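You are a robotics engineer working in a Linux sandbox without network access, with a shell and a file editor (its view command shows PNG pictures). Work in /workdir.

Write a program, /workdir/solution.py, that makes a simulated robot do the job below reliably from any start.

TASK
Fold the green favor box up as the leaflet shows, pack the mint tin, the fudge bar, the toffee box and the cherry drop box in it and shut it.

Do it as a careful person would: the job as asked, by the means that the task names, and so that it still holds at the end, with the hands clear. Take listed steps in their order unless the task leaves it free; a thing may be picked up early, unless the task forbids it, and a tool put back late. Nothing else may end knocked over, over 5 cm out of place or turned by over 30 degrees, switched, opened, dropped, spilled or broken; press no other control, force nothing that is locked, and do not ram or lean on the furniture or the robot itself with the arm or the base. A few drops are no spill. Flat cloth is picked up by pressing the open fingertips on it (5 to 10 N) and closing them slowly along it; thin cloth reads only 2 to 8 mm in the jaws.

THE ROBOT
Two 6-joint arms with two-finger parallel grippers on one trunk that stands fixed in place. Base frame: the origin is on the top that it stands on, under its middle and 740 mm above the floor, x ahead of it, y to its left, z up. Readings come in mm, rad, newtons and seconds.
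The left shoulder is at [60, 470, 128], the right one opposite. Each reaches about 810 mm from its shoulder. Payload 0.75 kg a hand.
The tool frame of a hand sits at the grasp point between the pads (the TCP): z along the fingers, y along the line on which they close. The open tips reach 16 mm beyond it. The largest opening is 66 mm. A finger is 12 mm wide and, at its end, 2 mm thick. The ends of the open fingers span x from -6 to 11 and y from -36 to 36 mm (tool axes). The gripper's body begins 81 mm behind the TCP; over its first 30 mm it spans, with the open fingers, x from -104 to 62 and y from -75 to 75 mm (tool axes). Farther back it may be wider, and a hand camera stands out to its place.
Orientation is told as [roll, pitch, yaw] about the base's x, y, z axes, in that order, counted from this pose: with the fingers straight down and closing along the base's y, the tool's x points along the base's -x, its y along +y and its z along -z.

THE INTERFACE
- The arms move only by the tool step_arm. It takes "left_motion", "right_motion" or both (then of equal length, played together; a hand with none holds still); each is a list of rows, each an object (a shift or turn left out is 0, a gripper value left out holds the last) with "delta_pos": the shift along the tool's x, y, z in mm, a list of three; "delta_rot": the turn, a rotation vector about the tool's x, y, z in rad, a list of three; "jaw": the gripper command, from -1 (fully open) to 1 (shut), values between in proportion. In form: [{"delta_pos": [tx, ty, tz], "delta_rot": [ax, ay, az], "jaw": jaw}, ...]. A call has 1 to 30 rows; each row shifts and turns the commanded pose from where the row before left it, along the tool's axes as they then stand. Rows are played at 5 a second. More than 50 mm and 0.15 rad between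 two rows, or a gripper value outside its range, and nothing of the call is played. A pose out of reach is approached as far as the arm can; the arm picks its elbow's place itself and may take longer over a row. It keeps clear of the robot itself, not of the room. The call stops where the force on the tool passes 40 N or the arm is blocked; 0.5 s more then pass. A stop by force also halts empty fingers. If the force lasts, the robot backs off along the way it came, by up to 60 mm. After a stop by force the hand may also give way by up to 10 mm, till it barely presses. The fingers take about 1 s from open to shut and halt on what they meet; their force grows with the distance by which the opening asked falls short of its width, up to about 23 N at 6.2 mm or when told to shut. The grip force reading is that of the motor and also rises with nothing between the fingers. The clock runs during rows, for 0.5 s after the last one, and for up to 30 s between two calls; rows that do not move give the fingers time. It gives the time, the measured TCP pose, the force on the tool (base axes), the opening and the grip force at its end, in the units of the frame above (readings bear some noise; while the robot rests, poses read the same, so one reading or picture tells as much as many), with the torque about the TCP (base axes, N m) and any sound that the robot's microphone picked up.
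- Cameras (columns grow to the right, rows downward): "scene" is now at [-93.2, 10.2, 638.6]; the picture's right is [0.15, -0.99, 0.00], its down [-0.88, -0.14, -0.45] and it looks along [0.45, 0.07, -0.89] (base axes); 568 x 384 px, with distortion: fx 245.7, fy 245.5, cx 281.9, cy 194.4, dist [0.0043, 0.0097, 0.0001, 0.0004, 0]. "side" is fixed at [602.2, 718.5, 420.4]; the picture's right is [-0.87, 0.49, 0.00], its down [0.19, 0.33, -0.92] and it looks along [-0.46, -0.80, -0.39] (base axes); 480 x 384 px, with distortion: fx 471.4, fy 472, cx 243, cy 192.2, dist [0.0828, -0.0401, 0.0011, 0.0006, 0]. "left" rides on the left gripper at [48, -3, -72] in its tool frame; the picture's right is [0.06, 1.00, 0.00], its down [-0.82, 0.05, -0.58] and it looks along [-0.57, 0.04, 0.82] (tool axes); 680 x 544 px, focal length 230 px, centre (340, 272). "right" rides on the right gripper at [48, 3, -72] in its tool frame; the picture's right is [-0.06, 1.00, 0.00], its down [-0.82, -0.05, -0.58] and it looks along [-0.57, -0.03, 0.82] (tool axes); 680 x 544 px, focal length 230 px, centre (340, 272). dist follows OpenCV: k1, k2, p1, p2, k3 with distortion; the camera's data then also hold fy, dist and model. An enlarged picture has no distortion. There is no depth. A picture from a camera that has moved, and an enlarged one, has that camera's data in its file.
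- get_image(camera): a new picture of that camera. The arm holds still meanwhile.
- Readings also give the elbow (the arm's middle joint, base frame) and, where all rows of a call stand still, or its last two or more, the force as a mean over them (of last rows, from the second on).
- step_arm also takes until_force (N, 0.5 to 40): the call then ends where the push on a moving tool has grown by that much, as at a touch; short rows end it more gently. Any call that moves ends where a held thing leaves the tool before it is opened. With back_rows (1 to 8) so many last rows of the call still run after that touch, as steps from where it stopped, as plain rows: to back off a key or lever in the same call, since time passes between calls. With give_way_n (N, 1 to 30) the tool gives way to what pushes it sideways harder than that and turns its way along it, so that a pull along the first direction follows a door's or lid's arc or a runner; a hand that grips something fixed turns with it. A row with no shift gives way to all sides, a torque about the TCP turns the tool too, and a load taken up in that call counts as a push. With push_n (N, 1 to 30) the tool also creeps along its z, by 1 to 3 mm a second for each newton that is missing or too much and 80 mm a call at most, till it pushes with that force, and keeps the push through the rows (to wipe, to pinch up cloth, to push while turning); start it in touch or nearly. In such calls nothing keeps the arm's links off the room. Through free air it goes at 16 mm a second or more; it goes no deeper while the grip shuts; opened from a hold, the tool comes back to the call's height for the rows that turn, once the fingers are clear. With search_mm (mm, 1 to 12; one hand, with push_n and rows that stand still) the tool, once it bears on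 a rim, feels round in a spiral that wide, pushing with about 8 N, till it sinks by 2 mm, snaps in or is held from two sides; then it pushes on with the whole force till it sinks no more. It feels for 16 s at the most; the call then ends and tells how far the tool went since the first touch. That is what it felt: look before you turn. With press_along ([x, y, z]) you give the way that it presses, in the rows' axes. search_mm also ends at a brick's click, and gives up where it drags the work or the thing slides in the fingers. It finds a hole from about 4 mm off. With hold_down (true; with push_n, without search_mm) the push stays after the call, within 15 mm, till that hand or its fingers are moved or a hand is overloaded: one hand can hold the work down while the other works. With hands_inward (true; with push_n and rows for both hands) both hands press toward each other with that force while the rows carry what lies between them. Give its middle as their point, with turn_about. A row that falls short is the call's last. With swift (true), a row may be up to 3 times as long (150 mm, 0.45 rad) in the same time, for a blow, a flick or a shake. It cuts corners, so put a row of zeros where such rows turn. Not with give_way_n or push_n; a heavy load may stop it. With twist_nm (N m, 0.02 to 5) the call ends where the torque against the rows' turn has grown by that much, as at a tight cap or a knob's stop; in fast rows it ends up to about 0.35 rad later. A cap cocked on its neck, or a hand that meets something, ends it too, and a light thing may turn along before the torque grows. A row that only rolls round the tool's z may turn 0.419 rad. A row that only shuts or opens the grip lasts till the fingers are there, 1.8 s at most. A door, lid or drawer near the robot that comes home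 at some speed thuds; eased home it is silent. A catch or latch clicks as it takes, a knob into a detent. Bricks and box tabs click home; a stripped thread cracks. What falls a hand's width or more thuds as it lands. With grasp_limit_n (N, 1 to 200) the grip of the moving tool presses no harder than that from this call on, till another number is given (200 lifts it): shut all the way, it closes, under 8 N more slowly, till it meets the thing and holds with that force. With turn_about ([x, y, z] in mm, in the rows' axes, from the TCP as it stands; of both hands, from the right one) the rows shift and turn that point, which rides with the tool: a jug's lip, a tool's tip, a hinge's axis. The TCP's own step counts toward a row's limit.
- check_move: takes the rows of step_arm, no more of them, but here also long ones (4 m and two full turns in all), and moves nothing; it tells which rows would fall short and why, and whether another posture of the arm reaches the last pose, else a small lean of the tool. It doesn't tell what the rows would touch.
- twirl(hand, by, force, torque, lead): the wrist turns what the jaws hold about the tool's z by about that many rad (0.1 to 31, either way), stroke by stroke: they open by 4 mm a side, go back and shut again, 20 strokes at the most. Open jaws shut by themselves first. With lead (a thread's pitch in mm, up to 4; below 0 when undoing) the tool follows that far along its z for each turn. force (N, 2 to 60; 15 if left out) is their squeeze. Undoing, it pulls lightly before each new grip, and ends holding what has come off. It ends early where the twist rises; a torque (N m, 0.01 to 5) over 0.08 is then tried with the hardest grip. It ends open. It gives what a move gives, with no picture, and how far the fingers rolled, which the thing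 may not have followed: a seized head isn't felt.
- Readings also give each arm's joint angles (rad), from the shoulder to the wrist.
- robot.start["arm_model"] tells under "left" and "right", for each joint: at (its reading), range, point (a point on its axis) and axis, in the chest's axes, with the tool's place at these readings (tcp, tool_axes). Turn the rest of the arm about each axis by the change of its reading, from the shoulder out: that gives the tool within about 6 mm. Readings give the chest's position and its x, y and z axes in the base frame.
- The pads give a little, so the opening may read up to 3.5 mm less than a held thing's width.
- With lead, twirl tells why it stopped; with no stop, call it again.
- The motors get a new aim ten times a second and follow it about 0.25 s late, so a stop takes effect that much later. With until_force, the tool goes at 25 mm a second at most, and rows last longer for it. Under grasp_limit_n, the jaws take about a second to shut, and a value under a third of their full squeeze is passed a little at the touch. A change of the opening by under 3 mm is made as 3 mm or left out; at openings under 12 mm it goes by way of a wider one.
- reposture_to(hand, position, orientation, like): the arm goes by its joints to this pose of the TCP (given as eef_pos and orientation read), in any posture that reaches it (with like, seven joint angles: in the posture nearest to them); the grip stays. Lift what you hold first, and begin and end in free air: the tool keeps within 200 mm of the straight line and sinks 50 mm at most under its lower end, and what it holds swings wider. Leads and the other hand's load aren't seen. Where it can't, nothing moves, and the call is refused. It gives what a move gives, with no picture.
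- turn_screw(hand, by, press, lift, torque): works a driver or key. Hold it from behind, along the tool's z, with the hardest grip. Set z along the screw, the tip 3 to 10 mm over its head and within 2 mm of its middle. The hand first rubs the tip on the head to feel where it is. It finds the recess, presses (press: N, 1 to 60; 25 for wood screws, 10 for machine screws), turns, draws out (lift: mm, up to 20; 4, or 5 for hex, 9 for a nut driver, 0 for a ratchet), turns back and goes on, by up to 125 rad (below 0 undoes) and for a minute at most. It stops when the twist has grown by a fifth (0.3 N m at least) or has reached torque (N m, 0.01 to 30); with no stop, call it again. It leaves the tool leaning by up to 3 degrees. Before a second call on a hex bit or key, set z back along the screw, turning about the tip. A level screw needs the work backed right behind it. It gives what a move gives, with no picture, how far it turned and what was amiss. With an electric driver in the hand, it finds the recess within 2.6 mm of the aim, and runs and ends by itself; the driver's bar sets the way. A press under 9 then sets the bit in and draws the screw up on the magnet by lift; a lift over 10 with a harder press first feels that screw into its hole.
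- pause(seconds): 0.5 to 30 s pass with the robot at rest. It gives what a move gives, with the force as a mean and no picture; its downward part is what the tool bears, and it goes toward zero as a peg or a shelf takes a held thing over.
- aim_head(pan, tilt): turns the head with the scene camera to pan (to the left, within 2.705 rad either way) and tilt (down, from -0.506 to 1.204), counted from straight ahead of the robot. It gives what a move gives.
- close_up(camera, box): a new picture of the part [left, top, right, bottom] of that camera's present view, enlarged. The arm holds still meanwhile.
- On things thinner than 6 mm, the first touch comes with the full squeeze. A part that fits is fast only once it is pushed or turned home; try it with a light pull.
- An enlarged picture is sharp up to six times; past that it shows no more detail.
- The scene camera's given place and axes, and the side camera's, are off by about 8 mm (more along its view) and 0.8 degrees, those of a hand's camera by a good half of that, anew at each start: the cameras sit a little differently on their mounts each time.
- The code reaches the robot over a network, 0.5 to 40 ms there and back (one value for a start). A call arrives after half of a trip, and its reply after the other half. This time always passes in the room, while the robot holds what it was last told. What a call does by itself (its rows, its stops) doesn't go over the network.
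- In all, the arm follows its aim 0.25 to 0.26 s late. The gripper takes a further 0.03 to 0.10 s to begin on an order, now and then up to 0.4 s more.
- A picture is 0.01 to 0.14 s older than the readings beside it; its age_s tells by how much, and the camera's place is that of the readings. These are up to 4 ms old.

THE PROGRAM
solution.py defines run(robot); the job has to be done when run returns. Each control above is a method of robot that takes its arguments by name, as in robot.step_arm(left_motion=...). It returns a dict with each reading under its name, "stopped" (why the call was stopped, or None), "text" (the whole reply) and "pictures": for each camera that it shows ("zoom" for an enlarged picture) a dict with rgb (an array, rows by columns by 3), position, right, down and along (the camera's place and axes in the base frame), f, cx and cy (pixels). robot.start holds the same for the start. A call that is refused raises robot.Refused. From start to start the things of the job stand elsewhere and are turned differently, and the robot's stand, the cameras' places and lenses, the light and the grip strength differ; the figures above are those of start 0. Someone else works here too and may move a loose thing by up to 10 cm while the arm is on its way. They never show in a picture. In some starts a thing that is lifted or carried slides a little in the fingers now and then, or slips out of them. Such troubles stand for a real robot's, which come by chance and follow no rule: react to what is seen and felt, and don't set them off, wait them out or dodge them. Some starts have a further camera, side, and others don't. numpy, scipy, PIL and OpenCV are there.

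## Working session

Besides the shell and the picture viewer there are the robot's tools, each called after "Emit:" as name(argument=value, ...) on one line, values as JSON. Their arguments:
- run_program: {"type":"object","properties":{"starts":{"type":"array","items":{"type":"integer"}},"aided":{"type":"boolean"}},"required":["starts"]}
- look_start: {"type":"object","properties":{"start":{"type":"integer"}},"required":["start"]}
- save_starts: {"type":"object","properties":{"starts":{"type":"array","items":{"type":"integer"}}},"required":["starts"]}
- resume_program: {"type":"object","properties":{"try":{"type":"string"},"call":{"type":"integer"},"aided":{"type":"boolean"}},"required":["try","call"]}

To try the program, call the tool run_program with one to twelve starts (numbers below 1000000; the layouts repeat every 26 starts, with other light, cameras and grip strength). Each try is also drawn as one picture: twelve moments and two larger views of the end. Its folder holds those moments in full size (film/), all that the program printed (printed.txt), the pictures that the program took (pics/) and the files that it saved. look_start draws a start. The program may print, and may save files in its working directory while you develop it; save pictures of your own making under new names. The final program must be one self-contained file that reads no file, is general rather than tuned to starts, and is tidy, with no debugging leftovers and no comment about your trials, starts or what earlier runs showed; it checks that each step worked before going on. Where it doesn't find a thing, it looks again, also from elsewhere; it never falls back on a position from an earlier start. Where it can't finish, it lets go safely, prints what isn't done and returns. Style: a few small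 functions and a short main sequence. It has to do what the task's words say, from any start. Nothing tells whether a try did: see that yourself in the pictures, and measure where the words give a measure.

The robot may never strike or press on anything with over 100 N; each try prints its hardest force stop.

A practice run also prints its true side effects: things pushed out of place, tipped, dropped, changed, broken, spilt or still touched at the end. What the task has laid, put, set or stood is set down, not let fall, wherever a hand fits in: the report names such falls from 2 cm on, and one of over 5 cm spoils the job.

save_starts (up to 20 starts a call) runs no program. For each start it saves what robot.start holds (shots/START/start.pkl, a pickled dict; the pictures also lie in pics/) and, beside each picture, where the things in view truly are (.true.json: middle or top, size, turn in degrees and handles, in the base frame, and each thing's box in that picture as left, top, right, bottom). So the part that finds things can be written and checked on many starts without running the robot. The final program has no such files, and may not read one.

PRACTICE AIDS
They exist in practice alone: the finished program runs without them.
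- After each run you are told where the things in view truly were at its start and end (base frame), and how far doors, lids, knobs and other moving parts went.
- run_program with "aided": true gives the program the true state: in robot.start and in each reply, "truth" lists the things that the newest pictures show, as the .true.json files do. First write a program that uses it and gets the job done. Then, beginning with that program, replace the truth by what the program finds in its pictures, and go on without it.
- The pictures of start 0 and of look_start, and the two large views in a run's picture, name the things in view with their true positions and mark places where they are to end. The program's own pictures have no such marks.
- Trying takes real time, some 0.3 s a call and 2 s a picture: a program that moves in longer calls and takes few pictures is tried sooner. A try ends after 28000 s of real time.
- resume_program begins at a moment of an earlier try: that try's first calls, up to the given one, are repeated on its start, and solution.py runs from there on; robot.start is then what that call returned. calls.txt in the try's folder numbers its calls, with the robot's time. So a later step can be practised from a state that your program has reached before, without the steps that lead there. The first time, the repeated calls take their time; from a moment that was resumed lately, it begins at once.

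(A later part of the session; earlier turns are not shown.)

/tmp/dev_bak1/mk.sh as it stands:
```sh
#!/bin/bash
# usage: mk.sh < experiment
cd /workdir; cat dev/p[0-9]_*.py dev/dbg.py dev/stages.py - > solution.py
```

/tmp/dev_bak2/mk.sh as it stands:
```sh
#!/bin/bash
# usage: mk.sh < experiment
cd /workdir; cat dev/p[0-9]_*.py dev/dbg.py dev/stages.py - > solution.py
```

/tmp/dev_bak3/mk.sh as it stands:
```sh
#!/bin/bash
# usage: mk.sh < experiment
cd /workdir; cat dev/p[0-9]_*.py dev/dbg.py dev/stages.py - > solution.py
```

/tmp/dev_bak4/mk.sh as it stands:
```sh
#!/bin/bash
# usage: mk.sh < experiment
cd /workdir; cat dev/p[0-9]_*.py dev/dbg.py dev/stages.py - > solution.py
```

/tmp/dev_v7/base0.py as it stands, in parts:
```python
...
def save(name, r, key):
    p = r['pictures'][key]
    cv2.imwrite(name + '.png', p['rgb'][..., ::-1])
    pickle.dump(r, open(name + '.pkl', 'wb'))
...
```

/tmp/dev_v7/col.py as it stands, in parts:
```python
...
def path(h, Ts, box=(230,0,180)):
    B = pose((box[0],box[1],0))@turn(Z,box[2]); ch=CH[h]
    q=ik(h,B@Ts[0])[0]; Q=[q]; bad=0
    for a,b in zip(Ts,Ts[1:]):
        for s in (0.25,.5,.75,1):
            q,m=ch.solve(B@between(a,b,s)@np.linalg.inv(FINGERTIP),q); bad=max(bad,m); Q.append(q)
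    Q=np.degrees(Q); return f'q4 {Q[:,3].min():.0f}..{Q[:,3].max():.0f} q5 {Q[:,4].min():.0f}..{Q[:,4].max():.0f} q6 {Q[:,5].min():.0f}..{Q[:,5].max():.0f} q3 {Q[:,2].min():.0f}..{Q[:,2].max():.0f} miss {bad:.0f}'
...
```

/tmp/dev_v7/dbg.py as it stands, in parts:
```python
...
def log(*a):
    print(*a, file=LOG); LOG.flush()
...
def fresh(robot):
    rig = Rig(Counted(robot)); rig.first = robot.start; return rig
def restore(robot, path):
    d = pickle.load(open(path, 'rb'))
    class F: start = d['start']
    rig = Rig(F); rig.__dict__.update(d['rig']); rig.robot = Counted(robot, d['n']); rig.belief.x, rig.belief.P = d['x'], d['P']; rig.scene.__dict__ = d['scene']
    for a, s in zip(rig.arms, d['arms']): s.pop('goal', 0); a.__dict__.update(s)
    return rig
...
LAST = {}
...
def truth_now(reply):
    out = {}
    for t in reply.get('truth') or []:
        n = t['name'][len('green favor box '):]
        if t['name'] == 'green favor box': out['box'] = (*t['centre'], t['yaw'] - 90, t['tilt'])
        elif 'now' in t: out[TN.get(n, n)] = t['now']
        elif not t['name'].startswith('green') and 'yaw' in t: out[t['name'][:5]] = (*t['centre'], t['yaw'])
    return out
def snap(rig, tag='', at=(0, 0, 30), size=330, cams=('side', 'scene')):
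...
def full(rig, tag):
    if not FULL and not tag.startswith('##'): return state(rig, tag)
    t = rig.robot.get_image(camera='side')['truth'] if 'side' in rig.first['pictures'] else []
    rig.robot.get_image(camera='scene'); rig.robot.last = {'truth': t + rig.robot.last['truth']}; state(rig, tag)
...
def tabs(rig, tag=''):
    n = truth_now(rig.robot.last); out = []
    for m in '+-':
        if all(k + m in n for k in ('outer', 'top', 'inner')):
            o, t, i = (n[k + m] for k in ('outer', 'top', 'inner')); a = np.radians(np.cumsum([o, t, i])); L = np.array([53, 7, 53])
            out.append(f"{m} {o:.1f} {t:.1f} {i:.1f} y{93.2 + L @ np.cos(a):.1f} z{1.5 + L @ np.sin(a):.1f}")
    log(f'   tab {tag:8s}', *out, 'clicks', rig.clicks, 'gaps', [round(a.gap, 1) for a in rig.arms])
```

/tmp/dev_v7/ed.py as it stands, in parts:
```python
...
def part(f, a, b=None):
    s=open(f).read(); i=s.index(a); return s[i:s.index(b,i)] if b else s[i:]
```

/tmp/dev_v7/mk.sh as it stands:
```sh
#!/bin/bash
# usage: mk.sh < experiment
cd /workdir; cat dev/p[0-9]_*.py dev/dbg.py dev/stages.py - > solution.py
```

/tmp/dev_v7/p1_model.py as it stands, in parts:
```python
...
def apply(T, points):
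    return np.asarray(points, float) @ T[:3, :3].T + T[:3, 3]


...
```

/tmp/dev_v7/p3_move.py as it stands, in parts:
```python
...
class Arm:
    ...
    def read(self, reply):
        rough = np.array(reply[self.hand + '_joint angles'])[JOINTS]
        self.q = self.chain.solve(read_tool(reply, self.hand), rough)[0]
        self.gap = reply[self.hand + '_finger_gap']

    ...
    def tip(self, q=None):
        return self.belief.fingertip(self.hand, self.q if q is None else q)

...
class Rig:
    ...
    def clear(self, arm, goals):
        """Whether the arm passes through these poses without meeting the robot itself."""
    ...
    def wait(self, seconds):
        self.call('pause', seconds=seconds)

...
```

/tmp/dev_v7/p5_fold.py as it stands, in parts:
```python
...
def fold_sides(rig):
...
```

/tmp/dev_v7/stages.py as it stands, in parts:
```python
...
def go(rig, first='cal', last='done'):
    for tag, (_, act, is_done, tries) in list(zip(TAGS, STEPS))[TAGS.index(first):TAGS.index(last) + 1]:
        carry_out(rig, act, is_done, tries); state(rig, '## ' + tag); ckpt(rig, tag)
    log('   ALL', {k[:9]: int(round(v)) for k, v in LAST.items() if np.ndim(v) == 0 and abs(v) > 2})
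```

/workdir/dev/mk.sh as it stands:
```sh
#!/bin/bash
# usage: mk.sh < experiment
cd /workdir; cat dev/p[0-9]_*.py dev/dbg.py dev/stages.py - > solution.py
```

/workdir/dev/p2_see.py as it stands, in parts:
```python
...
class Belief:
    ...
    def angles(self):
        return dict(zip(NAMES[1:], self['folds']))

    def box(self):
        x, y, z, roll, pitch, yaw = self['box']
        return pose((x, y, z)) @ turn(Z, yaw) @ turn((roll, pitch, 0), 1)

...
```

```bash
cd /workdir && python3 - <<'E'
from PIL import Image, ImageDraw
d='runs/098_start621022/pics/'
names=['215_zoom','234_zoom','235_zoom','295_zoom','296_zoom','312_zoom']
W,H=640,440
im=Image.new('RGB',(3*W,2*H))
for i,n in enumerate(names):
    p=Image.open(d+n+'.png').convert('RGB'); p.thumbnail((W,H)); ImageDraw.Draw(p).text((4,4),n,fill=(255,0,0)); im.paste(p,((i%3)*W,(i//3)*H))
im.save('tmp/slip.png')
E
cat dev/stages.py dev/final.py dev/ed.py dev/inject.py dev/off.py
```

```text
TAGS = 'cal clear square front turned back ears sides locked mint fudge toffee cherry done'.split()
def go(rig, first='cal', last='done'):
    for tag, (_, act, is_done, tries) in list(zip(TAGS, STEPS))[TAGS.index(first):TAGS.index(last) + 1]:
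        carry_out(rig, act, is_done, tries); state(rig, '## ' + tag); ckpt(rig, tag)
    log('   ALL', {k[:9]: int(round(v)) for k, v in LAST.items() if np.ndim(v) == 0 and abs(v) > 2})
import ast, glob, re, sys
DEV = {'log', 'state', 'full', 'snap', 'ckpt', 'versus', 'tabs'}
src = ''.join(open(f).read() for f in sorted(glob.glob('/workdir/dev/p[0-9]_*.py')))
lines = src.split('\n')
cuts = [n for n in ast.walk(ast.parse(src)) if isinstance(n, ast.Expr) and isinstance(n.value, ast.Call)
        and isinstance(n.value.func, ast.Name) and n.value.func.id in DEV]
for n in sorted(cuts, key=lambda n: (-n.lineno, -n.col_offset)):
    assert n.lineno == n.end_lineno
    l = lines[n.lineno - 1]
    head, tail = l[:n.col_offset], l[n.end_col_offset:]
    if head.strip():
        lines[n.lineno - 1] = head.rstrip().rstrip(';') + tail
    elif tail.strip():
        lines[n.lineno - 1] = head + tail.lstrip('; ')
    else:
        del lines[n.lineno - 1]
out = '\n'.join(lines).replace('share = view.fit_box((8, 4, 2))', 'view.fit_box((8, 4, 2))')
ast.parse(out)
open(sys.argv[1] if len(sys.argv) > 1 else '/workdir/solution.py', 'w').write(out)
for k, l in enumerate(out.split('\n'), 1):
    if len(l) > 120: print(k, len(l), l.strip()[:90])
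print(out.count('\n'), 'lines')
def sub(f, *pairs):
    s=open(f).read()
    for a,b in pairs:
        assert s.count(a)==1,(f,a,s.count(a)); s=s.replace(a,b)
    open(f,'w').write(s)
def part(f, a, b=None):
    s=open(f).read(); i=s.index(a); return s[i:s.index(b,i)] if b else s[i:]
_pack = pack
FAULTS = {}
def drop(rig, arm):
    rig.grip({arm: 60}); rig.grip({arm: 0}); raise Failed('injected slip')
def faulty(rig, name):
    fault = FAULTS.pop(name, None)
    if fault is None: return _pack(rig, name)
    survey(rig, [name])
    arm, box, (x, y) = rig.nearer(rig.sweets[name]), rig.belief.box(), SLOT[name]
    bearing = rig.belief['box'][5] + 90 * arm.facing
    door, spot = (np.r_[apply(box, (x, b, 0))[:2], bearing] for b in (170 * arm.facing, y))
    take(rig, arm, name, spot)
    rig.swing({arm: over(door, CARRY_HEIGHT)})
    if fault == 'table': drop(rig, arm)
    rig.move({arm: [over(door, 72)]})
    if fault == 'stop': raise Failed('injected stop')
    a, b, turned, height = fault
    at = np.r_[apply(box, (a, b * arm.facing, 0))[:2], bearing + turned]
    rig.move({arm: [over(at, 72), over(at, height)]}); drop(rig, arm)
for k, name in enumerate(SLOT):
    STEPS[9 + k] = (STEPS[9 + k][0], partial(faulty, name=name), *STEPS[9 + k][2:])
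# offline: restore a checkpoint and load pictures of a run
import pickle, sys, json, numpy as np, glob, os
src=''.join(open(f).read() for f in sorted(glob.glob('/workdir/dev/p[0-9]_*.py'))+['/workdir/dev/dbg.py'])
os.chdir('/workdir/tmp')
__name__='__main__'
exec(src)
def pic(run, name):
    d=json.load(open(f'/workdir/runs/{run}/pics/{name}.json')); d['rgb']=cv2.imread(f'/workdir/runs/{run}/pics/{name}.png')[...,::-1].copy(); return d
def load(run, ck):
    class R:
        start=None; Refused=Exception
    return restore(R, f'/workdir/runs/{run}/ck_{ck}.pkl')
def show(rig): print(rig.belief['box'], {k: round(v) for k, v in rig.belief.angles().items() if abs(v) > 1})
def sheet(ims, w=420, n=3):
    ims=[cv2.resize((255*(im/255.)**.7).astype(np.uint8),(w,int(w*im.shape[0]/im.shape[1])),interpolation=cv2.INTER_AREA) for im in ims]; h=max(i.shape[0] for i in ims)
    ims=[np.pad(i,((0,h-i.shape[0]),(0,0),(0,0))) for i in ims]; n=min(n,len(ims)); ims+= [0*ims[0]]*(-len(ims)%n)
    cv2.imwrite('/workdir/tmp/v.png', np.vstack([np.hstack(ims[i:i+n]) for i in range(0,len(ims),n)]))
def big(view):
    im = view.picture.rgb[..., ::-1].copy()
    for u, v in view.outline()[1](): cv2.circle(im,(int(u+.5),int(v+.5)),1,(0,0,255),-1)
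    return im
exec(sys.stdin.read())
```

View /workdir/tmp/slip.png

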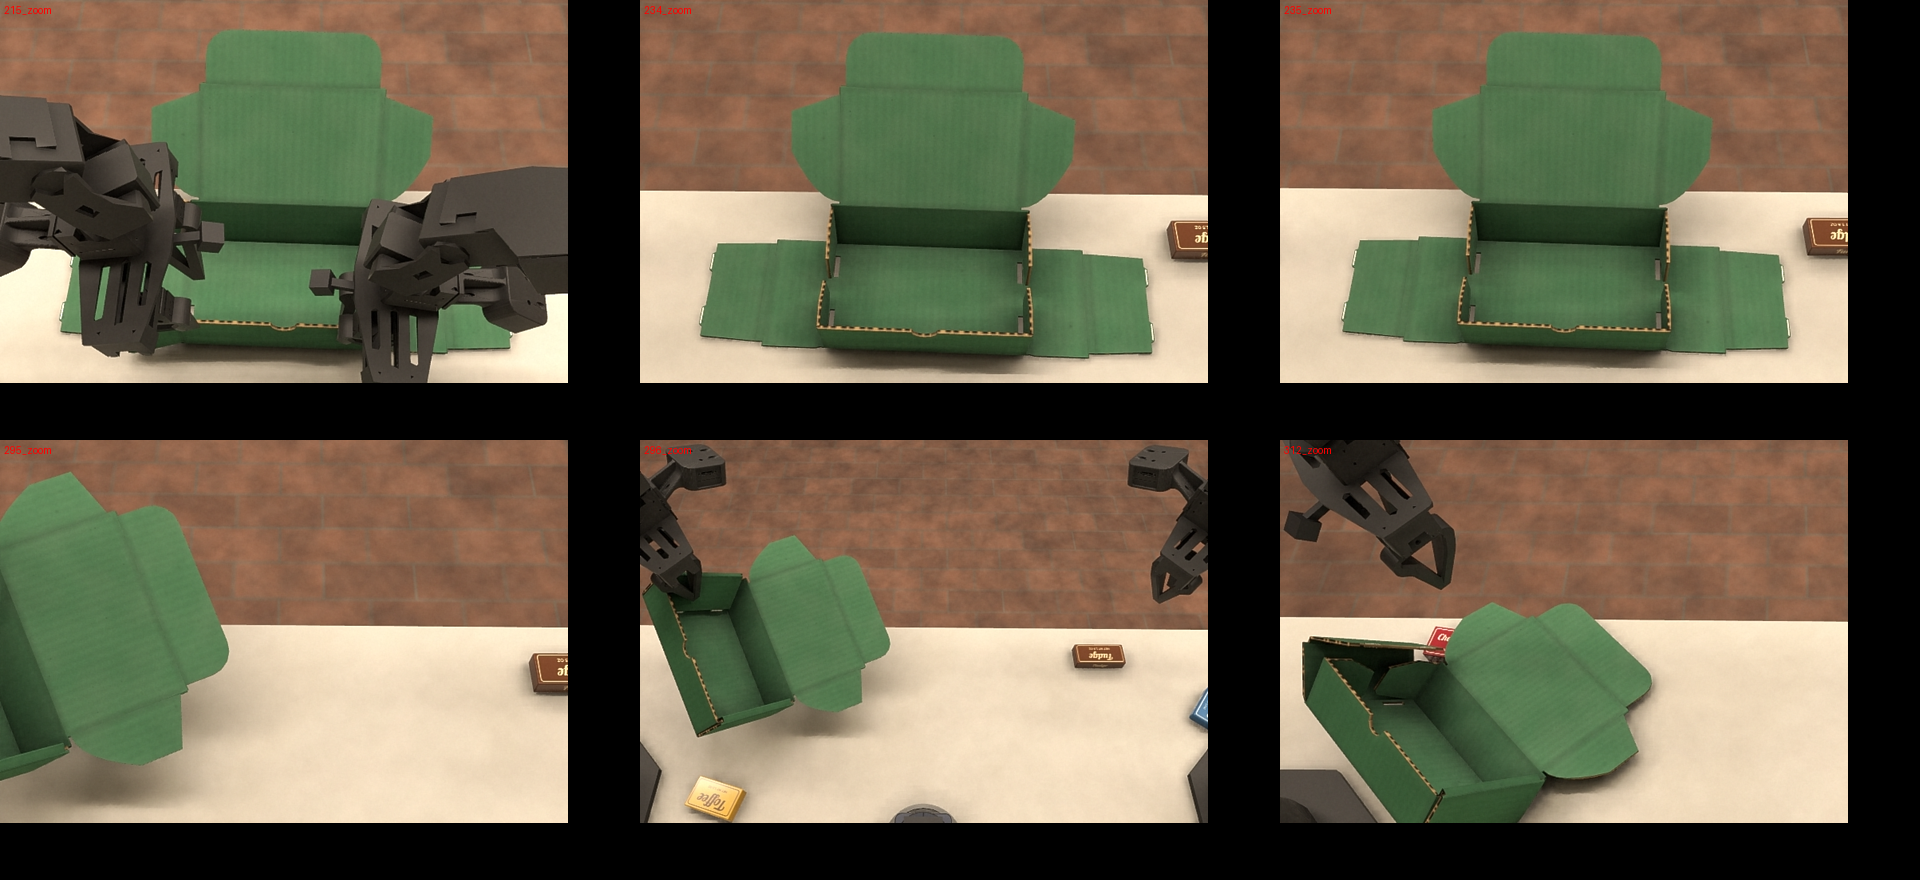

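```bash
cd /workdir && python3 - <<'E'
import sys; sys.path.insert(0,'dev')
from ed import *
print(part('dev/p5_fold.py','def hold_front','def fold_ear'))
print(part('dev/p5_fold.py','def right_back'))
E
cp dev/p5_fold.py /tmp/p5_v9.py; mkdir -p /tmp/dev_v9 && cp dev/p*.py /tmp/dev_v9/
dev/mk.sh <<'E'
def experiment(robot):
    global FULL
    rig = fresh(robot); go(rig, 'cal', 'ears')
    log('joints', rig.belief['left joints'], rig.belief['right joints'], 'box', rig.belief['box'], {k: round(v) for k, v in rig.belief.angles().items()})
    FULL = True
    fold_sides(rig)
E
```

```text
def hold_front(rig, arm):
    """Pinches the front wall, holding it upright and the box on the table."""
    x = apply(panel_poses(rig.belief.angles())['front'], (92, 0, CARD / 2))[0]
    over = arm.at((x, 48, 28), 90, 15, 180)
    box = rig.belief.box()
    hold = box @ turn(Y, 2.5, (FLOOR_X, 0, 0)) @ np.linalg.inv(box) @ arm.at((FLOOR_X, 48, 28), 90, 15, 180)
    rig.swing({arm: backed(over, 60)}, gap={arm: 40})
    rig.move({arm: [over]}, speed=80)
    rig.settle(arm, within=1.5)
    rig.move({arm: [hold]}, speed=10, gap={arm: 0})
    expect(rig, 2, {'front': 88})



def right_back(rig, arm):
    """Draws the back wall upright again by an ear: the inner walls roll over only between upright walls."""
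    def ear(back):
        box = rig.belief.box()
        return box @ turn(Y, back - 90, (-FLOOR_X, 0, CARD / 2)) @ np.linalg.inv(box) \
            @ arm.at((-27, 90, 24), 90, 0, 90) @ turn(Y, 20)

    rig.swing({arm: backed(ear(84), 65)}, gap={arm: 40})
    rig.move({arm: [ear(84)]}, speed=80)
    rig.grip({arm: 0}); full(rig, 'ear')
    rig.move({arm: [ear(95)]}, speed=30, push={arm: -3 * Z}); full(rig, 'upright')
    let_go(rig, arm); full(rig, 'righted')
    expect(rig, 2, {'back': 88})


def astride(arm, y, z, lean=48, gap=0):
    return arm.at((12, y, z), 90, lean, -90, gap)


def roll_side(rig, arm, other, heel):
    """Raises an outer wall and rolls its inner wall over the ears. The other hand holds the box, and tilts
    it about its far end, the heel, to let a finger under the card."""
    rig.swing({arm: astride(arm, 228, 60)}, gap={arm: 0})
    rig.move({arm: [astride(arm, 222, 7)]}, speed=80)
    rig.settle(arm, within=1.5)
    box, hold = rig.belief.box(), other.goal
    tilted = box @ turn(X, 5 * arm.facing, (0, -heel * arm.facing, 0)) @ np.linalg.inv(box) @ hold
    rig.move({other: [raised(tilted, 4)]}, speed=30); full(rig, 'lifted')
    rig.move({arm: [astride(arm, 188, 8)]}, speed=50)
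    rig.move({other: [hold], arm: [astride(arm, 185, 20)]}, speed=30, push={other: -4 * Z})
    rig.move({arm: [astride(arm, 176, 42)]}, speed=60)
    rig.grip({arm: 48})
    rig.move({arm: [astride(arm, *polar((FLOOR_Y, 1.5), 89, a), 48, -48) for a in (55, 70, 85, 95)]}, speed=70); full(rig, 'up')
    way = (103, 48, 48), (98, 38, 45), (97, 36, 28), (97, 33, 10)
    rig.move({arm: [astride(arm, y, z, lean, 48) for y, z, lean in way]}, speed=60); full(rig, 'down')
    for gap, z in ((44, 18), (40, 7), (30, 7), (22, 7), (14, 7)):
        rig.move({arm: [astride(arm, 96, z, 1, gap)]}, speed=40, gap={arm: gap}); state(rig, f'gap {gap}')
    seat_tabs(rig, arm)


def seat_tabs(rig, *arms):
    """Squeezes rolled walls and leans inward, so that the inner fingertips drive the tabs into their slots."""
    rig.grip({arm: 0 for arm in arms}); tabs(rig, 'shut')
    rig.move({arm: [astride(arm, 90, 8, lean) for lean in (-7, 0)] for arm in arms}, speed=8); state(rig, 'seated'); tabs(rig)


def straddle(rig, *arms):
    rig.swing({arm: astride(arm, 90, 90, 0) for arm in arms}, gap={arm: 34 for arm in arms})
    rig.move({arm: [astride(arm, 90, 8, 0)] for arm in arms}, speed=60)
    seat_tabs(rig, *arms)


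def fold_sides(rig):
    left, right = rig.arms
    if rig.belief[own(left, 'outer')] > 80:
        straddle(rig, left)
    else:
        hold_front(rig, right)
        right_back(rig, left)
        roll_side(rig, left, right, 205)
        let_go(rig, right)
    if rig.belief[own(right, 'outer')] < 80:
        roll_side(rig, right, left, 95)
    let_go(rig, left, right, gap=30)


def sides_stand(rig):
    def side(mark, *angles):
        return {panel + mark: angle for panel, angle in zip(('outer', 'top', 'inner'), angles)}

    states = ((90, 88, 92), (45, 45, 45), (0, 0, 0))
    angles = look(rig, *({**side('+', *a), **side('-', *b)} for a in states for b in states), spread=3)
    return min(angles['outer+'], angles['outer-']) > 80


def lock_sides(rig):
    """Presses the rolled walls home."""
    if not tabs_have_clicked(rig):
        straddle(rig, *rig.arms)
        let_go(rig, *rig.arms, gap=30)
    spots = {arm: arm.at((6, 87.5, 56), 90, 0, 180) for arm in rig.arms}
    rig.swing({arm: raised(T, 40) for arm, T in spots.items()}, gap=rig.both(44))
    press(rig, spots, 17, clear=20)
    rig.wait(2); state(rig, 'pressed')
    lift_off(rig, *rig.arms, height=40); tabs(rig, 'lifted')


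def tabs_have_clicked(rig):
    return rig.clicks >= 4
```

Emit:
run_program(starts=[621022], aided=true)

```text
start 621022: the program ran to its end; ended at 419 s after 272 calls; force stops 0; side effects: none; picture: runs/099_start621022/film.png
truly, at the start (base frame, mm): green favor box middle [173.0, -8.0, 2.0], turned 87.0 degrees; mint tin middle [201.0, -425.0, 9.0], turned 142.0 degrees; green favor box inside top [169.0, -8.0, 3.0], turned 87.0 degrees; fudge bar middle [297.0, -240.0, 9.0], turned 105.0 degrees; toffee box middle [62.0, 280.0, 9.0], turned 73.0 degrees; cherry drop box middle [237.0, 323.0, 9.0], turned -154.0 degrees; green favor box right front ear middle [258.0, 101.0, 2.0], turned to -0.0 degrees (shut 90.0, open 0.0); green favor box front wall middle [253.0, -12.0, 2.0], turned to 0.0 degrees (shut 90.0, open 0.0); green favor box right outer wall middle [179.0, 112.0, 2.0], turned to -0.0 degrees (shut 90.0, open 0.0); green favor box right wall top middle [180.0, 141.0, 2.0], turned to 0.0 degrees (shut 90.0, open 0.0); green favor box right inner wall middle [182.0, 171.0, 2.0], turned to 0.0 degrees (shut 90.0, open 0.0); green favor box left front ear middle [247.0, -125.0, 2.0], turned to -0.0 degrees (shut 90.0, open 0.0); green favor box right back ear middle [100.0, 109.0, 2.0], turned to 0.0 degrees (shut 90.0, open 0.0); green favor box left wall top middle [166.0, -158.0, 2.0], turned to 0.0 degrees (shut 90.0, open 0.0); green favor box left inner wall middle [165.0, -187.0, 2.0], turned to 0.0 degrees (shut 90.0, open 0.0); green favor box left outer wall middle [167.0, -128.0, 2.0], turned to -0.0 degrees (shut 90.0, open 0.0)
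truly, at the end (base frame, mm): green favor box middle [230.0, -3.0, 2.0], turned -90.0 degrees; mint tin middle [201.0, -425.0, 9.0], turned 142.0 degrees; green favor box inside top [234.0, -3.0, 3.0], turned -90.0 degrees; fudge bar middle [291.0, -272.0, 9.0], turned 91.0 degrees; toffee box middle [62.0, 280.0, 9.0], turned 73.0 degrees; cherry drop box middle [291.0, 340.0, 9.0], turned -90.0 degrees; green favor box left wall top middle [231.0, 88.0, 55.0], turned to 78.7 degrees (shut 90.0, open 0.0); green favor box right wall top middle [230.0, -93.0, 55.0], turned to 76.5 degrees (shut 90.0, open 0.0); green favor box left inner wall middle [231.0, 84.0, 30.0], turned to 100.4 degrees (shut 90.0, open 0.0); green favor box left outer wall middle [231.0, 91.0, 28.0], turned to 89.5 degrees (shut 90.0, open 0.0); green favor box right inner wall middle [230.0, -89.0, 30.0], turned to 102.5 degrees (shut 90.0, open 0.0); green favor box right outer wall middle [230.0, -96.0, 28.0], turned to 89.6 degrees (shut 90.0, open 0.0); green favor box left front ear middle [199.0, 88.0, 28.0], turned to 89.4 degrees (shut 90.0, open 0.0); green favor box left back ear middle [263.0, 87.0, 28.0], turned to 89.4 degrees (shut 90.0, open 0.0); green favor box right front ear middle [198.0, -92.0, 28.0], turned to 89.5 degrees (shut 90.0, open 0.0); green favor box right back ear middle [262.0, -93.0, 28.0], turned to 89.4 degrees (shut 90.0, open 0.0)
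truly, parts that move: green favor box right front ear turns from 90 (shut) to 0 (open) degrees: -0 at the start, -31.5 to 154.8 on the way, 89.5 at the end; green favor box front wall turns from 90 (shut) to 0 (open) degrees: 0 at the start, 0 to 147.7 on the way, 87.2 at the end; green favor box right outer wall turns from 90 (shut) to 0 (open) degrees: -0 at the start, -0 to 90.5 on the way, 89.6 at the end; green favor box right wall top turns from 90 (shut) to 0 (open) degrees: 0 at the start, 0 to 98.4 on the way, 76.5 at the end; green favor box right inner wall turns from 90 (shut) to 0 (open) degrees: 0 at the start, 0 to 109.3 on the way, 102.5 at the end; green favor box left front ear turns from 90 (shut) to 0 (open) degrees: -0 at the start, -31.5 to 151.7 on the way, 89.4 at the end; green favor box right back ear turns from 90 (shut) to 0 (open) degrees: 0 at the start, -60.2 to 153 on the way, 89.4 at the end; green favor box left wall top turns from 90 (shut) to 0 (open) degrees: 0 at the start, 0 to 98 on the way, 78.7 at the end
```

```bash
cd /workdir && grep -v "^  CLOSE" runs/099_start621022/log.txt | sed -n '/## turned/,$p' | cut -c1-260
```

```text
## turned | box=265,1,2,-179,0
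CKPT turned call 123 t 166.3
pinch [2.1]
80       L 14,40,4 e0,0,0 F-1,2,12 g66 R -76,97,116 e-2,-1,1 F8,4,-5 g2 | box=266,0,2,-181,0 front=85 back=75 lid=6
110      L 15,40,4 e1,0,0 F-2,3,14 g66 R -51,97,119 e-1,-1,6 F9,-2,3 g4 | wing+=-2 back=93 lid=-3
137      L 15,40,4 e1,0,0 F0,2,15 g66 R -35,95,112 e-4,-3,14 F3,-5,24 g5 | back=107 lid=-15
bear 7   L 15,40,4 e1,0,0 F-1,1,14 g66 R -18,95,105 e-2,-3,14 F3,6,13 g4 | back=124 lid=-29
bear 14  L 14,40,4 e0,0,0 F0,0,15 g66 R -16,96,89 e1,-2,-1 F2,9,18 g2 | back=146 back ear+=-27 lid=-63
bear 13  L 14,40,4 e0,0,0 F1,-2,13 g66 R -14,96,86 e2,-2,-4 F-1,10,18 g2 | back=149 back ear+=-37 lid=-66
bear 12  L 14,40,4 e0,0,0 F1,-2,13 g66 R -13,96,82 e4,-2,-9 F0,10,14 g2 | back ear+=-58 back=155 lid=-73
bear 7   L 14,40,4 e0,0,0 F0,-2,13 g66 R -12,96,82 e4,-2,-9 F-2,8,10 g2 | back ear+=-60
bear 3   L 14,40,4 e0,0,0 F0,-3,14 g66 R -13,96,85 e3,-2,-5 F-1,5,7 g2 | back=151 back ear+=-48 lid=-67
bear 1   L 14,40,4 e0,0,0 F0,-2,13 g66 R -14,96,86 e3,-2,-4 F-1,4,4 g2 | back ear+=-47
bear 0   L 14,40,4 e0,0,0 F-1,-2,14 g66 R -14,96,88 e2,-2,-2 F2,3,4 g2 | back=148 back ear+=-41 lid=-65
waited   L 14,40,4 e0,0,0 F-1,-2,14 g66 R -14,96,88 e2,-2,-2 F2,3,4 g2 |
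open     L 14,40,4 e0,0,0 F0,-1,15 g66 R -78,99,103 e-2,1,-3 F0,0,-1 g50 | back ear+=-31 back=87 lid=-40
out      L 14,40,4 e0,0,0 F0,0,15 g66 R -91,157,102 e1,-1,-1 F6,3,-4 g50 |
look [97.3 95.2 93.9] 0.69 [ 269.2   -0.4 -181.2] {'back': 86, 'lid': -37, 'back ear+': -31, 'back ear-': -31}
## back  | back ear-=-31
CKPT back call 155 t 228.6
held     L 54,-49,26 e-1,-1,-2 F4,-7,-1 g2 | front=87
slid     L 51,-49,26 e-4,-1,-2 F2,0,7 g2 | box=232,0,2,-181,0
look [94.9] 0.62 [ 234.8    0.5 -181. ] {}
back ear+ L 56,-49,26 e-3,-1,-2 F2,0,6 g2 R -36,56,19 e-2,-1,1 F-1,-6,1 g0 | back ear+=153 back=81
rest     L 57,-49,25 e-3,-1,-3 F2,0,6 g2 R -24,128,84 e-2,0,1 F0,0,-4 g0 | back ear+=89
front ear+ L 57,-49,25 e-3,-1,-3 F1,2,5 g2 R 30,55,18 e-3,-2,0 F0,-2,2 g0 | front ear+=155
rest     L 57,-48,26 e-3,-1,-2 F1,0,5 g2 R 18,121,86 e-2,0,0 F-1,0,-5 g0 | front ear+=90
let go   L 60,-66,94 e-2,0,-2 F0,0,-4 g40 R 18,121,88 e-2,0,1 F0,1,-4 g0 |
held     L 59,-65,97 e-3,1,2 F0,-2,-3 g40 R 56,50,28 e1,2,0 F2,7,0 g2 |
look [89.7] 0.46 [ 238.7    0.7 -181. ] {}
back ear- L -35,-55,20 e-2,2,2 F-2,4,2 g0 R 60,51,29 e1,3,1 F1,1,-1 g2 | box=232,-3,2,-182,1 back ear-=153
rest     L -23,-127,82 e-1,1,-1 F-1,-1,-4 g0 R 60,51,29 e1,2,1 F0,2,-1 g2 | back ear-=89
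front ear- L 32,-56,19 e-3,1,1 F-1,4,2 g0 R 60,51,30 e1,2,2 F0,1,-2 g2 | front ear-=152 back=79
rest     L 20,-121,85 e-2,0,-1 F0,0,-5 g0 R 60,50,31 e1,2,3 F0,0,-1 g2 | box=231,-1,3,-181,1 front ear-=88
let go   L 19,-120,86 e-2,1,0 F0,-1,-4 g0 R 62,68,94 e0,1,-1 F-1,-1,-4 g40 |
look [97.1] 0.6 [ 233.7   -0.6 -181.1] {'back': 79, 'lid': -37}
look [97.] 0.57 [ 233.6   -0.6 -181.1] {'front ear+': 88, 'back ear+': 95, 'front ear-': 88, 'back ear-': 95}
## ears  |
CKPT ears call 201 t 327.8
   ALL {'front': 87, 'front ear': 90, 'back': 79, 'lid': -40, 'wing+': -2, 'back ear+': 89, 'back ear-': 89}
joints [ 1.1  0.5 -0.2 -4.  -0.6 -2.4] [ 0.3  0.5 -0.3 -1.5 -0.  -0.2] box [ 233.6   -0.6    0.    -0.     0.  -181.1] {'front': 81, 'back': 79, 'lid': -36, 'tuck': 0, 'front ear+': 88, 'back ear+': 88, 'outer+': 0, 'top+': 0, 'inner+': 0, 'wing+': 0, 'front e
ear      L -31,-90,26 e-1,0,-1 F-1,-3,5 g2 R 56,50,27 e1,2,-1 F3,5,0 g2 |
upright  L -26,-90,22 e-1,0,0 F-1,0,8 g2 R 56,50,27 e1,2,-1 F2,4,0 g2 | box=229,-1,2,-180,0
righted  L 3,-89,84 e-1,1,-1 F0,-1,-4 g40 R 56,50,27 e1,2,-1 F2,3,0 g2 |
lifted   L 12,-221,7 e0,1,0 F-1,1,-3 g0 R 54,53,43 e-1,2,-3 F2,7,-1 g2 | box=231,-3,16,-181,7 front=82 outer+=3 back=86
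up       L 11,-102,72 e-1,0,0 F-4,4,1 g48 R 55,51,27 e0,3,-1 F-2,-9,6 g2 | box=231,-4,2,-181,0 inner-=6 top-=7 front=87 outer-=90 outer+=1
down     L 10,-72,40 e-2,1,3 F-2,7,2 g48 R 55,51,27 e0,3,-1 F-2,-7,5 g2 | top-=94 inner-=13 front ear-=90
gap 44   L 11,-72,22 e-1,2,3 F-2,5,2 g44 R 55,51,27 e0,3,-1 F-1,-6,5 g2 | inner-=37 top-=97
gap 40   L 12,-75,8 e0,1,1 F1,-2,3 g41 R 55,51,26 e-1,3,-2 F-1,-4,6 g2 | inner-=49
gap 30   L 12,-81,5 e0,0,-2 F2,-10,-3 g30 R 55,50,26 e-1,2,-2 F0,-2,3 g2 | box=231,-2,2,-180,0 inner-=62
gap 22   L 13,-83,6 e1,2,-1 F2,-13,1 g23 R 55,49,27 e0,1,-1 F0,0,3 g2 | inner-=76 top-=88
gap 14   L 13,-87,6 e1,2,-1 F3,-12,0 g15 R 55,49,27 e0,1,-1 F0,1,3 g2 | inner-=101 top-=72
   tab shut     - 89.9 71.1 109.1 y86.8 z3.8 clicks 0 gaps [8.8, 2.1]
seated   L 12,-90,5 e0,0,-3 F2,-10,0 g8 R 55,49,27 e0,1,-1 F-1,-1,3 g2 | inner-=105 top-=75
   tab          - 89.7 75.4 104.9 y86.7 z3.3 clicks 0 gaps [8.4, 2.1]
lifted   L 11,-92,8 e-1,-1,-4 F3,-8,-2 g8 R 11,222,6 e-1,0,-1 F4,2,-4 g0 | box=232,1,12,-180,4
up       L 11,-92,4 e-1,-2,-4 F-2,6,0 g8 R 11,102,71 e-1,0,-1 F-3,-5,1 g48 | box=232,1,2,-180,0 inner-=103 inner+=6 top+=7 top-=77 outer+=90
down     L 11,-92,4 e-1,-2,-4 F-1,7,2 g8 R 10,72,39 e-2,-1,2 F-2,-6,2 g48 | top+=98 inner+=10
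gap 44   L 11,-91,4 e-1,-1,-4 F-1,5,0 g8 R 10,73,21 e-2,-1,3 F-4,-6,2 g44 | inner+=38
gap 40   L 12,-91,4 e0,-1,-4 F-2,4,0 g8 R 10,76,8 e-2,0,1 F0,3,4 g41 | inner+=50
gap 30   L 13,-90,4 e1,0,-4 F-1,2,2 g8 R 12,82,7 e0,1,0 F4,11,-2 g31 | box=230,-1,4,-180,1 inner+=62
gap 22   L 13,-88,5 e1,2,-3 F-1,0,0 g8 R 12,83,8 e0,-2,1 F1,12,0 g23 | box=230,-3,4,-180,1 inner+=75 top+=88
gap 14   L 13,-88,5 e1,2,-3 F-2,-2,2 g8 R 12,87,8 e0,-2,1 F3,13,0 g15 | inner+=100 top+=73
   tab shut     + 89.9 70.8 109.3 y86.7 z3.8 - 90.0 78.0 102.4 y86.7 z3.0 clicks 0 gaps [8.4, 8.4]
seated   L 13,-89,4 e1,1,-4 F-1,-1,2 g8 R 12,90,7 e0,0,-1 F3,10,0 g8 | inner-=102 inner+=104 top-=79 top+=76
   tab          + 89.7 76.0 104.3 y86.7 z3.2 - 90.0 78.6 101.9 y86.8 z2.9 clicks 0 gaps [8.4, 8.4]
```

```bash
cd /workdir && cp runs/099_start621022/ck_ears.pkl /workdir/ck099_ears.pkl && dev/mk.sh <<'E'
def experiment(robot):
    global FULL, SNAP
    rig = restore(robot, '/workdir/ck099_ears.pkl'); rig.reply = robot.start
    FULL = True; SNAP = True
    rig.wait(0.5)
    snap(rig, 'state', size=260, at=(0, -60, 30), cams=('side', 'scene', 'left', 'right'))
    LAST.clear(); full(rig, 'all'); tabs(rig)
    log({k: np.round(v, 1) for k, v in truth_now(rig.robot.last).items()})
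    log([(a.hand, a.gap, np.round(apply(np.linalg.inv(rig.belief.box()), a.tip()[:3, 3]), 1)) for a in rig.arms])
E
```

```text
(no output)
```

Emit:
resume_program(try="098_start621022", call=224, aided=true)

```text
start 621022: the program ran to its end; ended at 370 s after 7 calls; force stops 0; side effects: favour box front is still touched; favour box left inner is still touched; picture: runs/100_start621022/film.png
truly, at the start (base frame, mm): green favor box middle [173.0, -8.0, 2.0], turned 87.0 degrees; mint tin middle [201.0, -425.0, 9.0], turned 142.0 degrees; green favor box inside top [169.0, -8.0, 3.0], turned 87.0 degrees; fudge bar middle [297.0, -240.0, 9.0], turned 105.0 degrees; toffee box middle [62.0, 280.0, 9.0], turned 73.0 degrees; cherry drop box middle [237.0, 323.0, 9.0], turned -154.0 degrees; green favor box right front ear middle [258.0, 101.0, 2.0], turned to -0.0 degrees (shut 90.0, open 0.0); green favor box front wall middle [253.0, -12.0, 2.0], turned to 0.0 degrees (shut 90.0, open 0.0); green favor box right outer wall middle [179.0, 112.0, 2.0], turned to -0.0 degrees (shut 90.0, open 0.0); green favor box right wall top middle [180.0, 141.0, 2.0], turned to 0.0 degrees (shut 90.0, open 0.0); green favor box right inner wall middle [182.0, 171.0, 2.0], turned to 0.0 degrees (shut 90.0, open 0.0); green favor box left front ear middle [247.0, -125.0, 2.0], turned to -0.0 degrees (shut 90.0, open 0.0); green favor box right back ear middle [100.0, 109.0, 2.0], turned to 0.0 degrees (shut 90.0, open 0.0); green favor box left wall top middle [166.0, -158.0, 2.0], turned to 0.0 degrees (shut 90.0, open 0.0); green favor box left inner wall middle [165.0, -187.0, 2.0], turned to 0.0 degrees (shut 90.0, open 0.0); green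 favor box left outer wall middle [167.0, -128.0, 2.0], turned to -0.0 degrees (shut 90.0, open 0.0)
truly, at the end (base frame, mm): green favor box middle [232.0, -3.0, 2.0], turned -92.0 degrees; mint tin middle [201.0, -425.0, 9.0], turned 142.0 degrees; green favor box inside top [236.0, -4.0, 3.0], turned -92.0 degrees; fudge bar middle [291.0, -272.0, 9.0], turned 90.0 degrees; toffee box middle [62.0, 280.0, 9.0], turned 73.0 degrees; cherry drop box middle [292.0, 339.0, 9.0], turned -90.0 degrees; green favor box left wall top middle [234.0, 86.0, 56.0], turned to 70.3 degrees (shut 90.0, open 0.0); green favor box left inner wall middle [233.0, 59.0, 48.0], turned to 39.6 degrees (shut 90.0, open 0.0); green favor box left outer wall middle [234.0, 90.0, 28.0], turned to 90.4 degrees (shut 90.0, open 0.0); green favor box left front ear middle [203.0, 87.0, 28.0], turned to 89.9 degrees (shut 90.0, open 0.0); green favor box right front ear middle [197.0, -92.0, 28.0], turned to 90.2 degrees (shut 90.0, open 0.0); green favor box left back ear middle [268.0, 85.0, 30.0], turned to 89.9 degrees (shut 90.0, open 0.0); green favor box front wall middle [176.0, -2.0, 28.0], turned to 87.3 degrees (shut 90.0, open 0.0); green favor box right outer wall middle [228.0, -123.0, 2.0], turned to 0.8 degrees (shut 90.0, open 0.0); green favor box right back ear middle [263.0, -95.0, 30.0], turned to 88.4 degrees (shut 90.0, open 0.0); green favor box back wall middle [289.0, -5.0, 28.0], turned to 82.2 degrees (shut 90.0, open 0.0)
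truly, parts that move: green favor box right front ear turns from 90 (shut) to 0 (open) degrees: -0 at the start, -33.3 to 154.8 on the way, 90.2 at the end; green favor box front wall turns from 90 (shut) to 0 (open) degrees: 0 at the start, 0 to 148.1 on the way, 87.3 at the end; green favor box right outer wall turns from 90 (shut) to 0 (open) degrees: -0 at the start, -0 to 2.7 on the way, 0.8 at the end; green favor box right wall top turns from 90 (shut) to 0 (open) degrees: 0 at the start, 0 to 0.7 on the way, 0.7 at the end; green favor box right inner wall turns from 90 (shut) to 0 (open) degrees: 0 at the start, 0 to 0.5 on the way, 0.5 at the end; green favor box left front ear turns from 90 (shut) to 0 (open) degrees: -0 at the start, -33.3 to 152.7 on the way, 89.9 at the end; green favor box right back ear turns from 90 (shut) to 0 (open) degrees: 0 at the start, -35.7 to 152.1 on the way, 88.4 at the end; green favor box left wall top turns from 90 (shut) to 0 (open) degrees: 0 at the start, 0 to 70.3 on the way, 70.3 at the end
```

```bash
cd /workdir && cat runs/100_start621022/log.txt | cut -c1-700; grep -h "righted\|^up  \|^down " runs/0*/log.txt | wc -l; for f in runs/0[5-9]*/log.txt; do grep -H "^upright\|^righted" $f | cut -c1-170; done | grep "back=" | awk -F'|' '{print substr($1,6,28), $2}' | tail -40
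```

```text
state    L 9,-72,41 e60,229,-129 F-2,6,1 g48 R 55,50,27 e118,-249,-143 F-1,-6,6 g2 | box=232,-3,2,-182,0 mint =201,-425,9,142 fudge=291,-272,9,90 toffe=62,280,9,73 cherr=292,339,9,-90 top-=70 inner-=40 outer-=90 front ear-=90 front ear+=90 back ear-=90 front=87 back ear+=88 back=82
all      L 9,-72,41 e60,229,-129 F-2,6,1 g48 R 55,50,27 e118,-249,-143 F-1,-6,6 g2 | box=232,-3,2,-182,0 mint =201,-425,9,142 fudge=291,-272,9,90 toffe=62,280,9,73 cherr=292,339,9,-90 top-=70 inner-=40 outer-=90 front ear-=90 front ear+=90 back ear-=90 front=87 back ear+=88 back=82
   tab          - 90.4 70.3 39.6 y36.5 z38.4 clicks 0 gaps [48.3, 2.1]
{'box': array([ 232.,   -3.,    2., -182.,    0.]), 'mint ': array([ 201., -425.,    9.,  142.]), 'fudge': array([ 291., -272.,    9.,   90.]), 'toffe': array([ 62., 280.,   9.,  73.]), 'cherr': array([292., 339.,   9., -90.]), 'top-': np.float64(70.3), 'inner-': np.float64(39.6), 'outer-': np.float64(90.4), 'front ear-': np.float64(89.9), 'front ear+': np.float64(90.2), 'back ear-': np.float64(89.9), 'front': np.float64(87.3), 'outer+': np.float64(0.8), 'back ear+': np.float64(88.4), 'back': np.float64(82.2)}
[('left', 48.3, array([  9.1, -72.2,  40.9])), ('right', 2.1, array([55.5, 49.6, 27. ]))]
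599
054_start7/log.txt:upright    back=91
059_start15/log.txt:upright   back=92
059_start15/log.txt:upright   back=93
059_start15/log.txt:upright   back=93
```

View /workdir/runs/100_start621022/snaps.png

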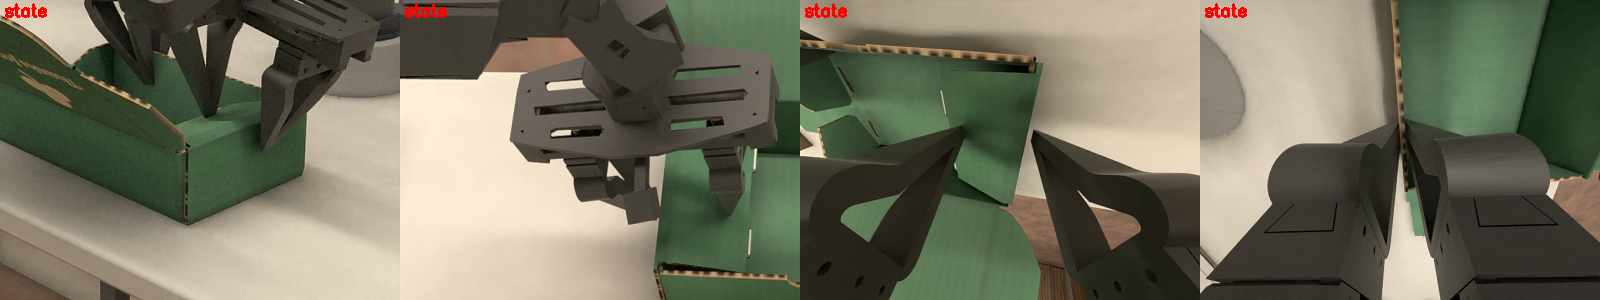

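```bash
cd /workdir && python3 - <<'E'
import glob,re
for f in sorted(glob.glob('runs/*/log.txt')):
    L=open(f).read().split('\n')
    if not any(l.startswith('righted') for l in L): continue
    st={}; out=[]; mx=0; ups=0
    for l in L:
        if '|' in l:
            for k,v in re.findall(r'([a-z]+(?: ear)?[+-]?)=(-?\d+)(?![,\d])',l.split('|')[1]): st[k]=int(v)
            mx=max(mx,st.get('back',0))
            t=l[:8].strip()
            if t=='## back': out.append(f"max{mx} b{st.get('back')}")
            if t in('## ears','upright','righted','up'): out.append(f"{t[-4:]}:{st.get('back')}/{st.get('front')}")
            if t=='down': out.append(f"top{st.get('top-')},{st.get('top+')}")
    if int(f[5:8])>=62: print(f[5:-8],*out[:9])
E
```

```text
062_start21 topNone,None topNone,None topNone,None max158 b89 ears:82/86 ight:82/86 hted:82/86 up:89/87 top99,None
062_start22 topNone,None max158 b90 ears:82/87 ight:82/87 hted:82/87 up:89/87 top99,None up:89/87 top76,99
062_start23 topNone,None topNone,None max159 b90 ears:81/85 ight:81/85 hted:81/85 up:89/87 top99,None up:88/87
062_start25 topNone,None topNone,None max159 b90 ears:83/86 ight:83/86 hted:83/86 up:89/87 top99,None up:89/87
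068_start38 topNone,None topNone,None max158 b90 ears:82/86 ight:82/86 hted:82/86 up:89/87 top98,None up:89/87
077_start68 topNone,None topNone,None max157 b90 ears:82/87 ight:82/87 hted:82/87 up:89/88 top98,None up:87/88
084_start1001 topNone,None topNone,None max159 b90 ears:82/86 ight:82/86 hted:82/86 up:89/88 top98,None up:89/88
084_start1003 topNone,None topNone,None topNone,None topNone,None max154 b87 ears:81/85 ight:81/86 hted:81/86 up:86/88
084_start1005 topNone,None topNone,None max159 b90 ears:83/86 ight:83/86 hted:83/86 up:90/87 top99,None up:90/87
084_start1014 topNone,None topNone,None topNone,None topNone,None max159 b90 ears:82/85 ight:82/85 hted:82/85 up:89/88
084_start1021 topNone,None topNone,None max158 b90 ears:82/87 ight:82/87 hted:82/87 up:89/87 top99,None up:88/87
084_start1033 topNone,None topNone,None max160 b90 ears:83/86 ight:83/87 hted:83/87 up:89/88 top98,None up:89/88
085_start1001 topNone,None topNone,None max159 b90 ears:83/86 ight:83/86 hted:83/86 up:89/88 top98,None up:88/88
085_start1005 topNone,None topNone,None max159 b90 ears:82/86 ight:82/86 hted:82/86 up:89/87 top98,None up:89/87
085_start1012 topNone,None max158 b90 ears:82/85 ight:82/85 hted:82/85 up:90/87 top99,None up:90/87 top75,99
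085_start1013 topNone,None max158 b90 ears:82/86 ight:82/86 hted:82/86 up:89/86 top96,None up:87/86 top80,98
085_start1029 topNone,None topNone,None topNone,None topNone,None max157 b90 ears:81/87 ight:81/87 hted:81/87 up:89/88
085_start800001 topNone,None topNone,None max158 b90 ears:82/86 ight:82/86 hted:82/86 up:89/87 top99,None up:88/87
095_start559238 topNone,None topNone,None max158 b90 ears:82/86 ight:82/86 hted:82/86 up:90/87 top98,None up:90/87
099_start621022 topNone,None topNone,None max155 b87 ears:79/87 ight:79/87 hted:79/87 up:86/87 top94,None up:86/87
```

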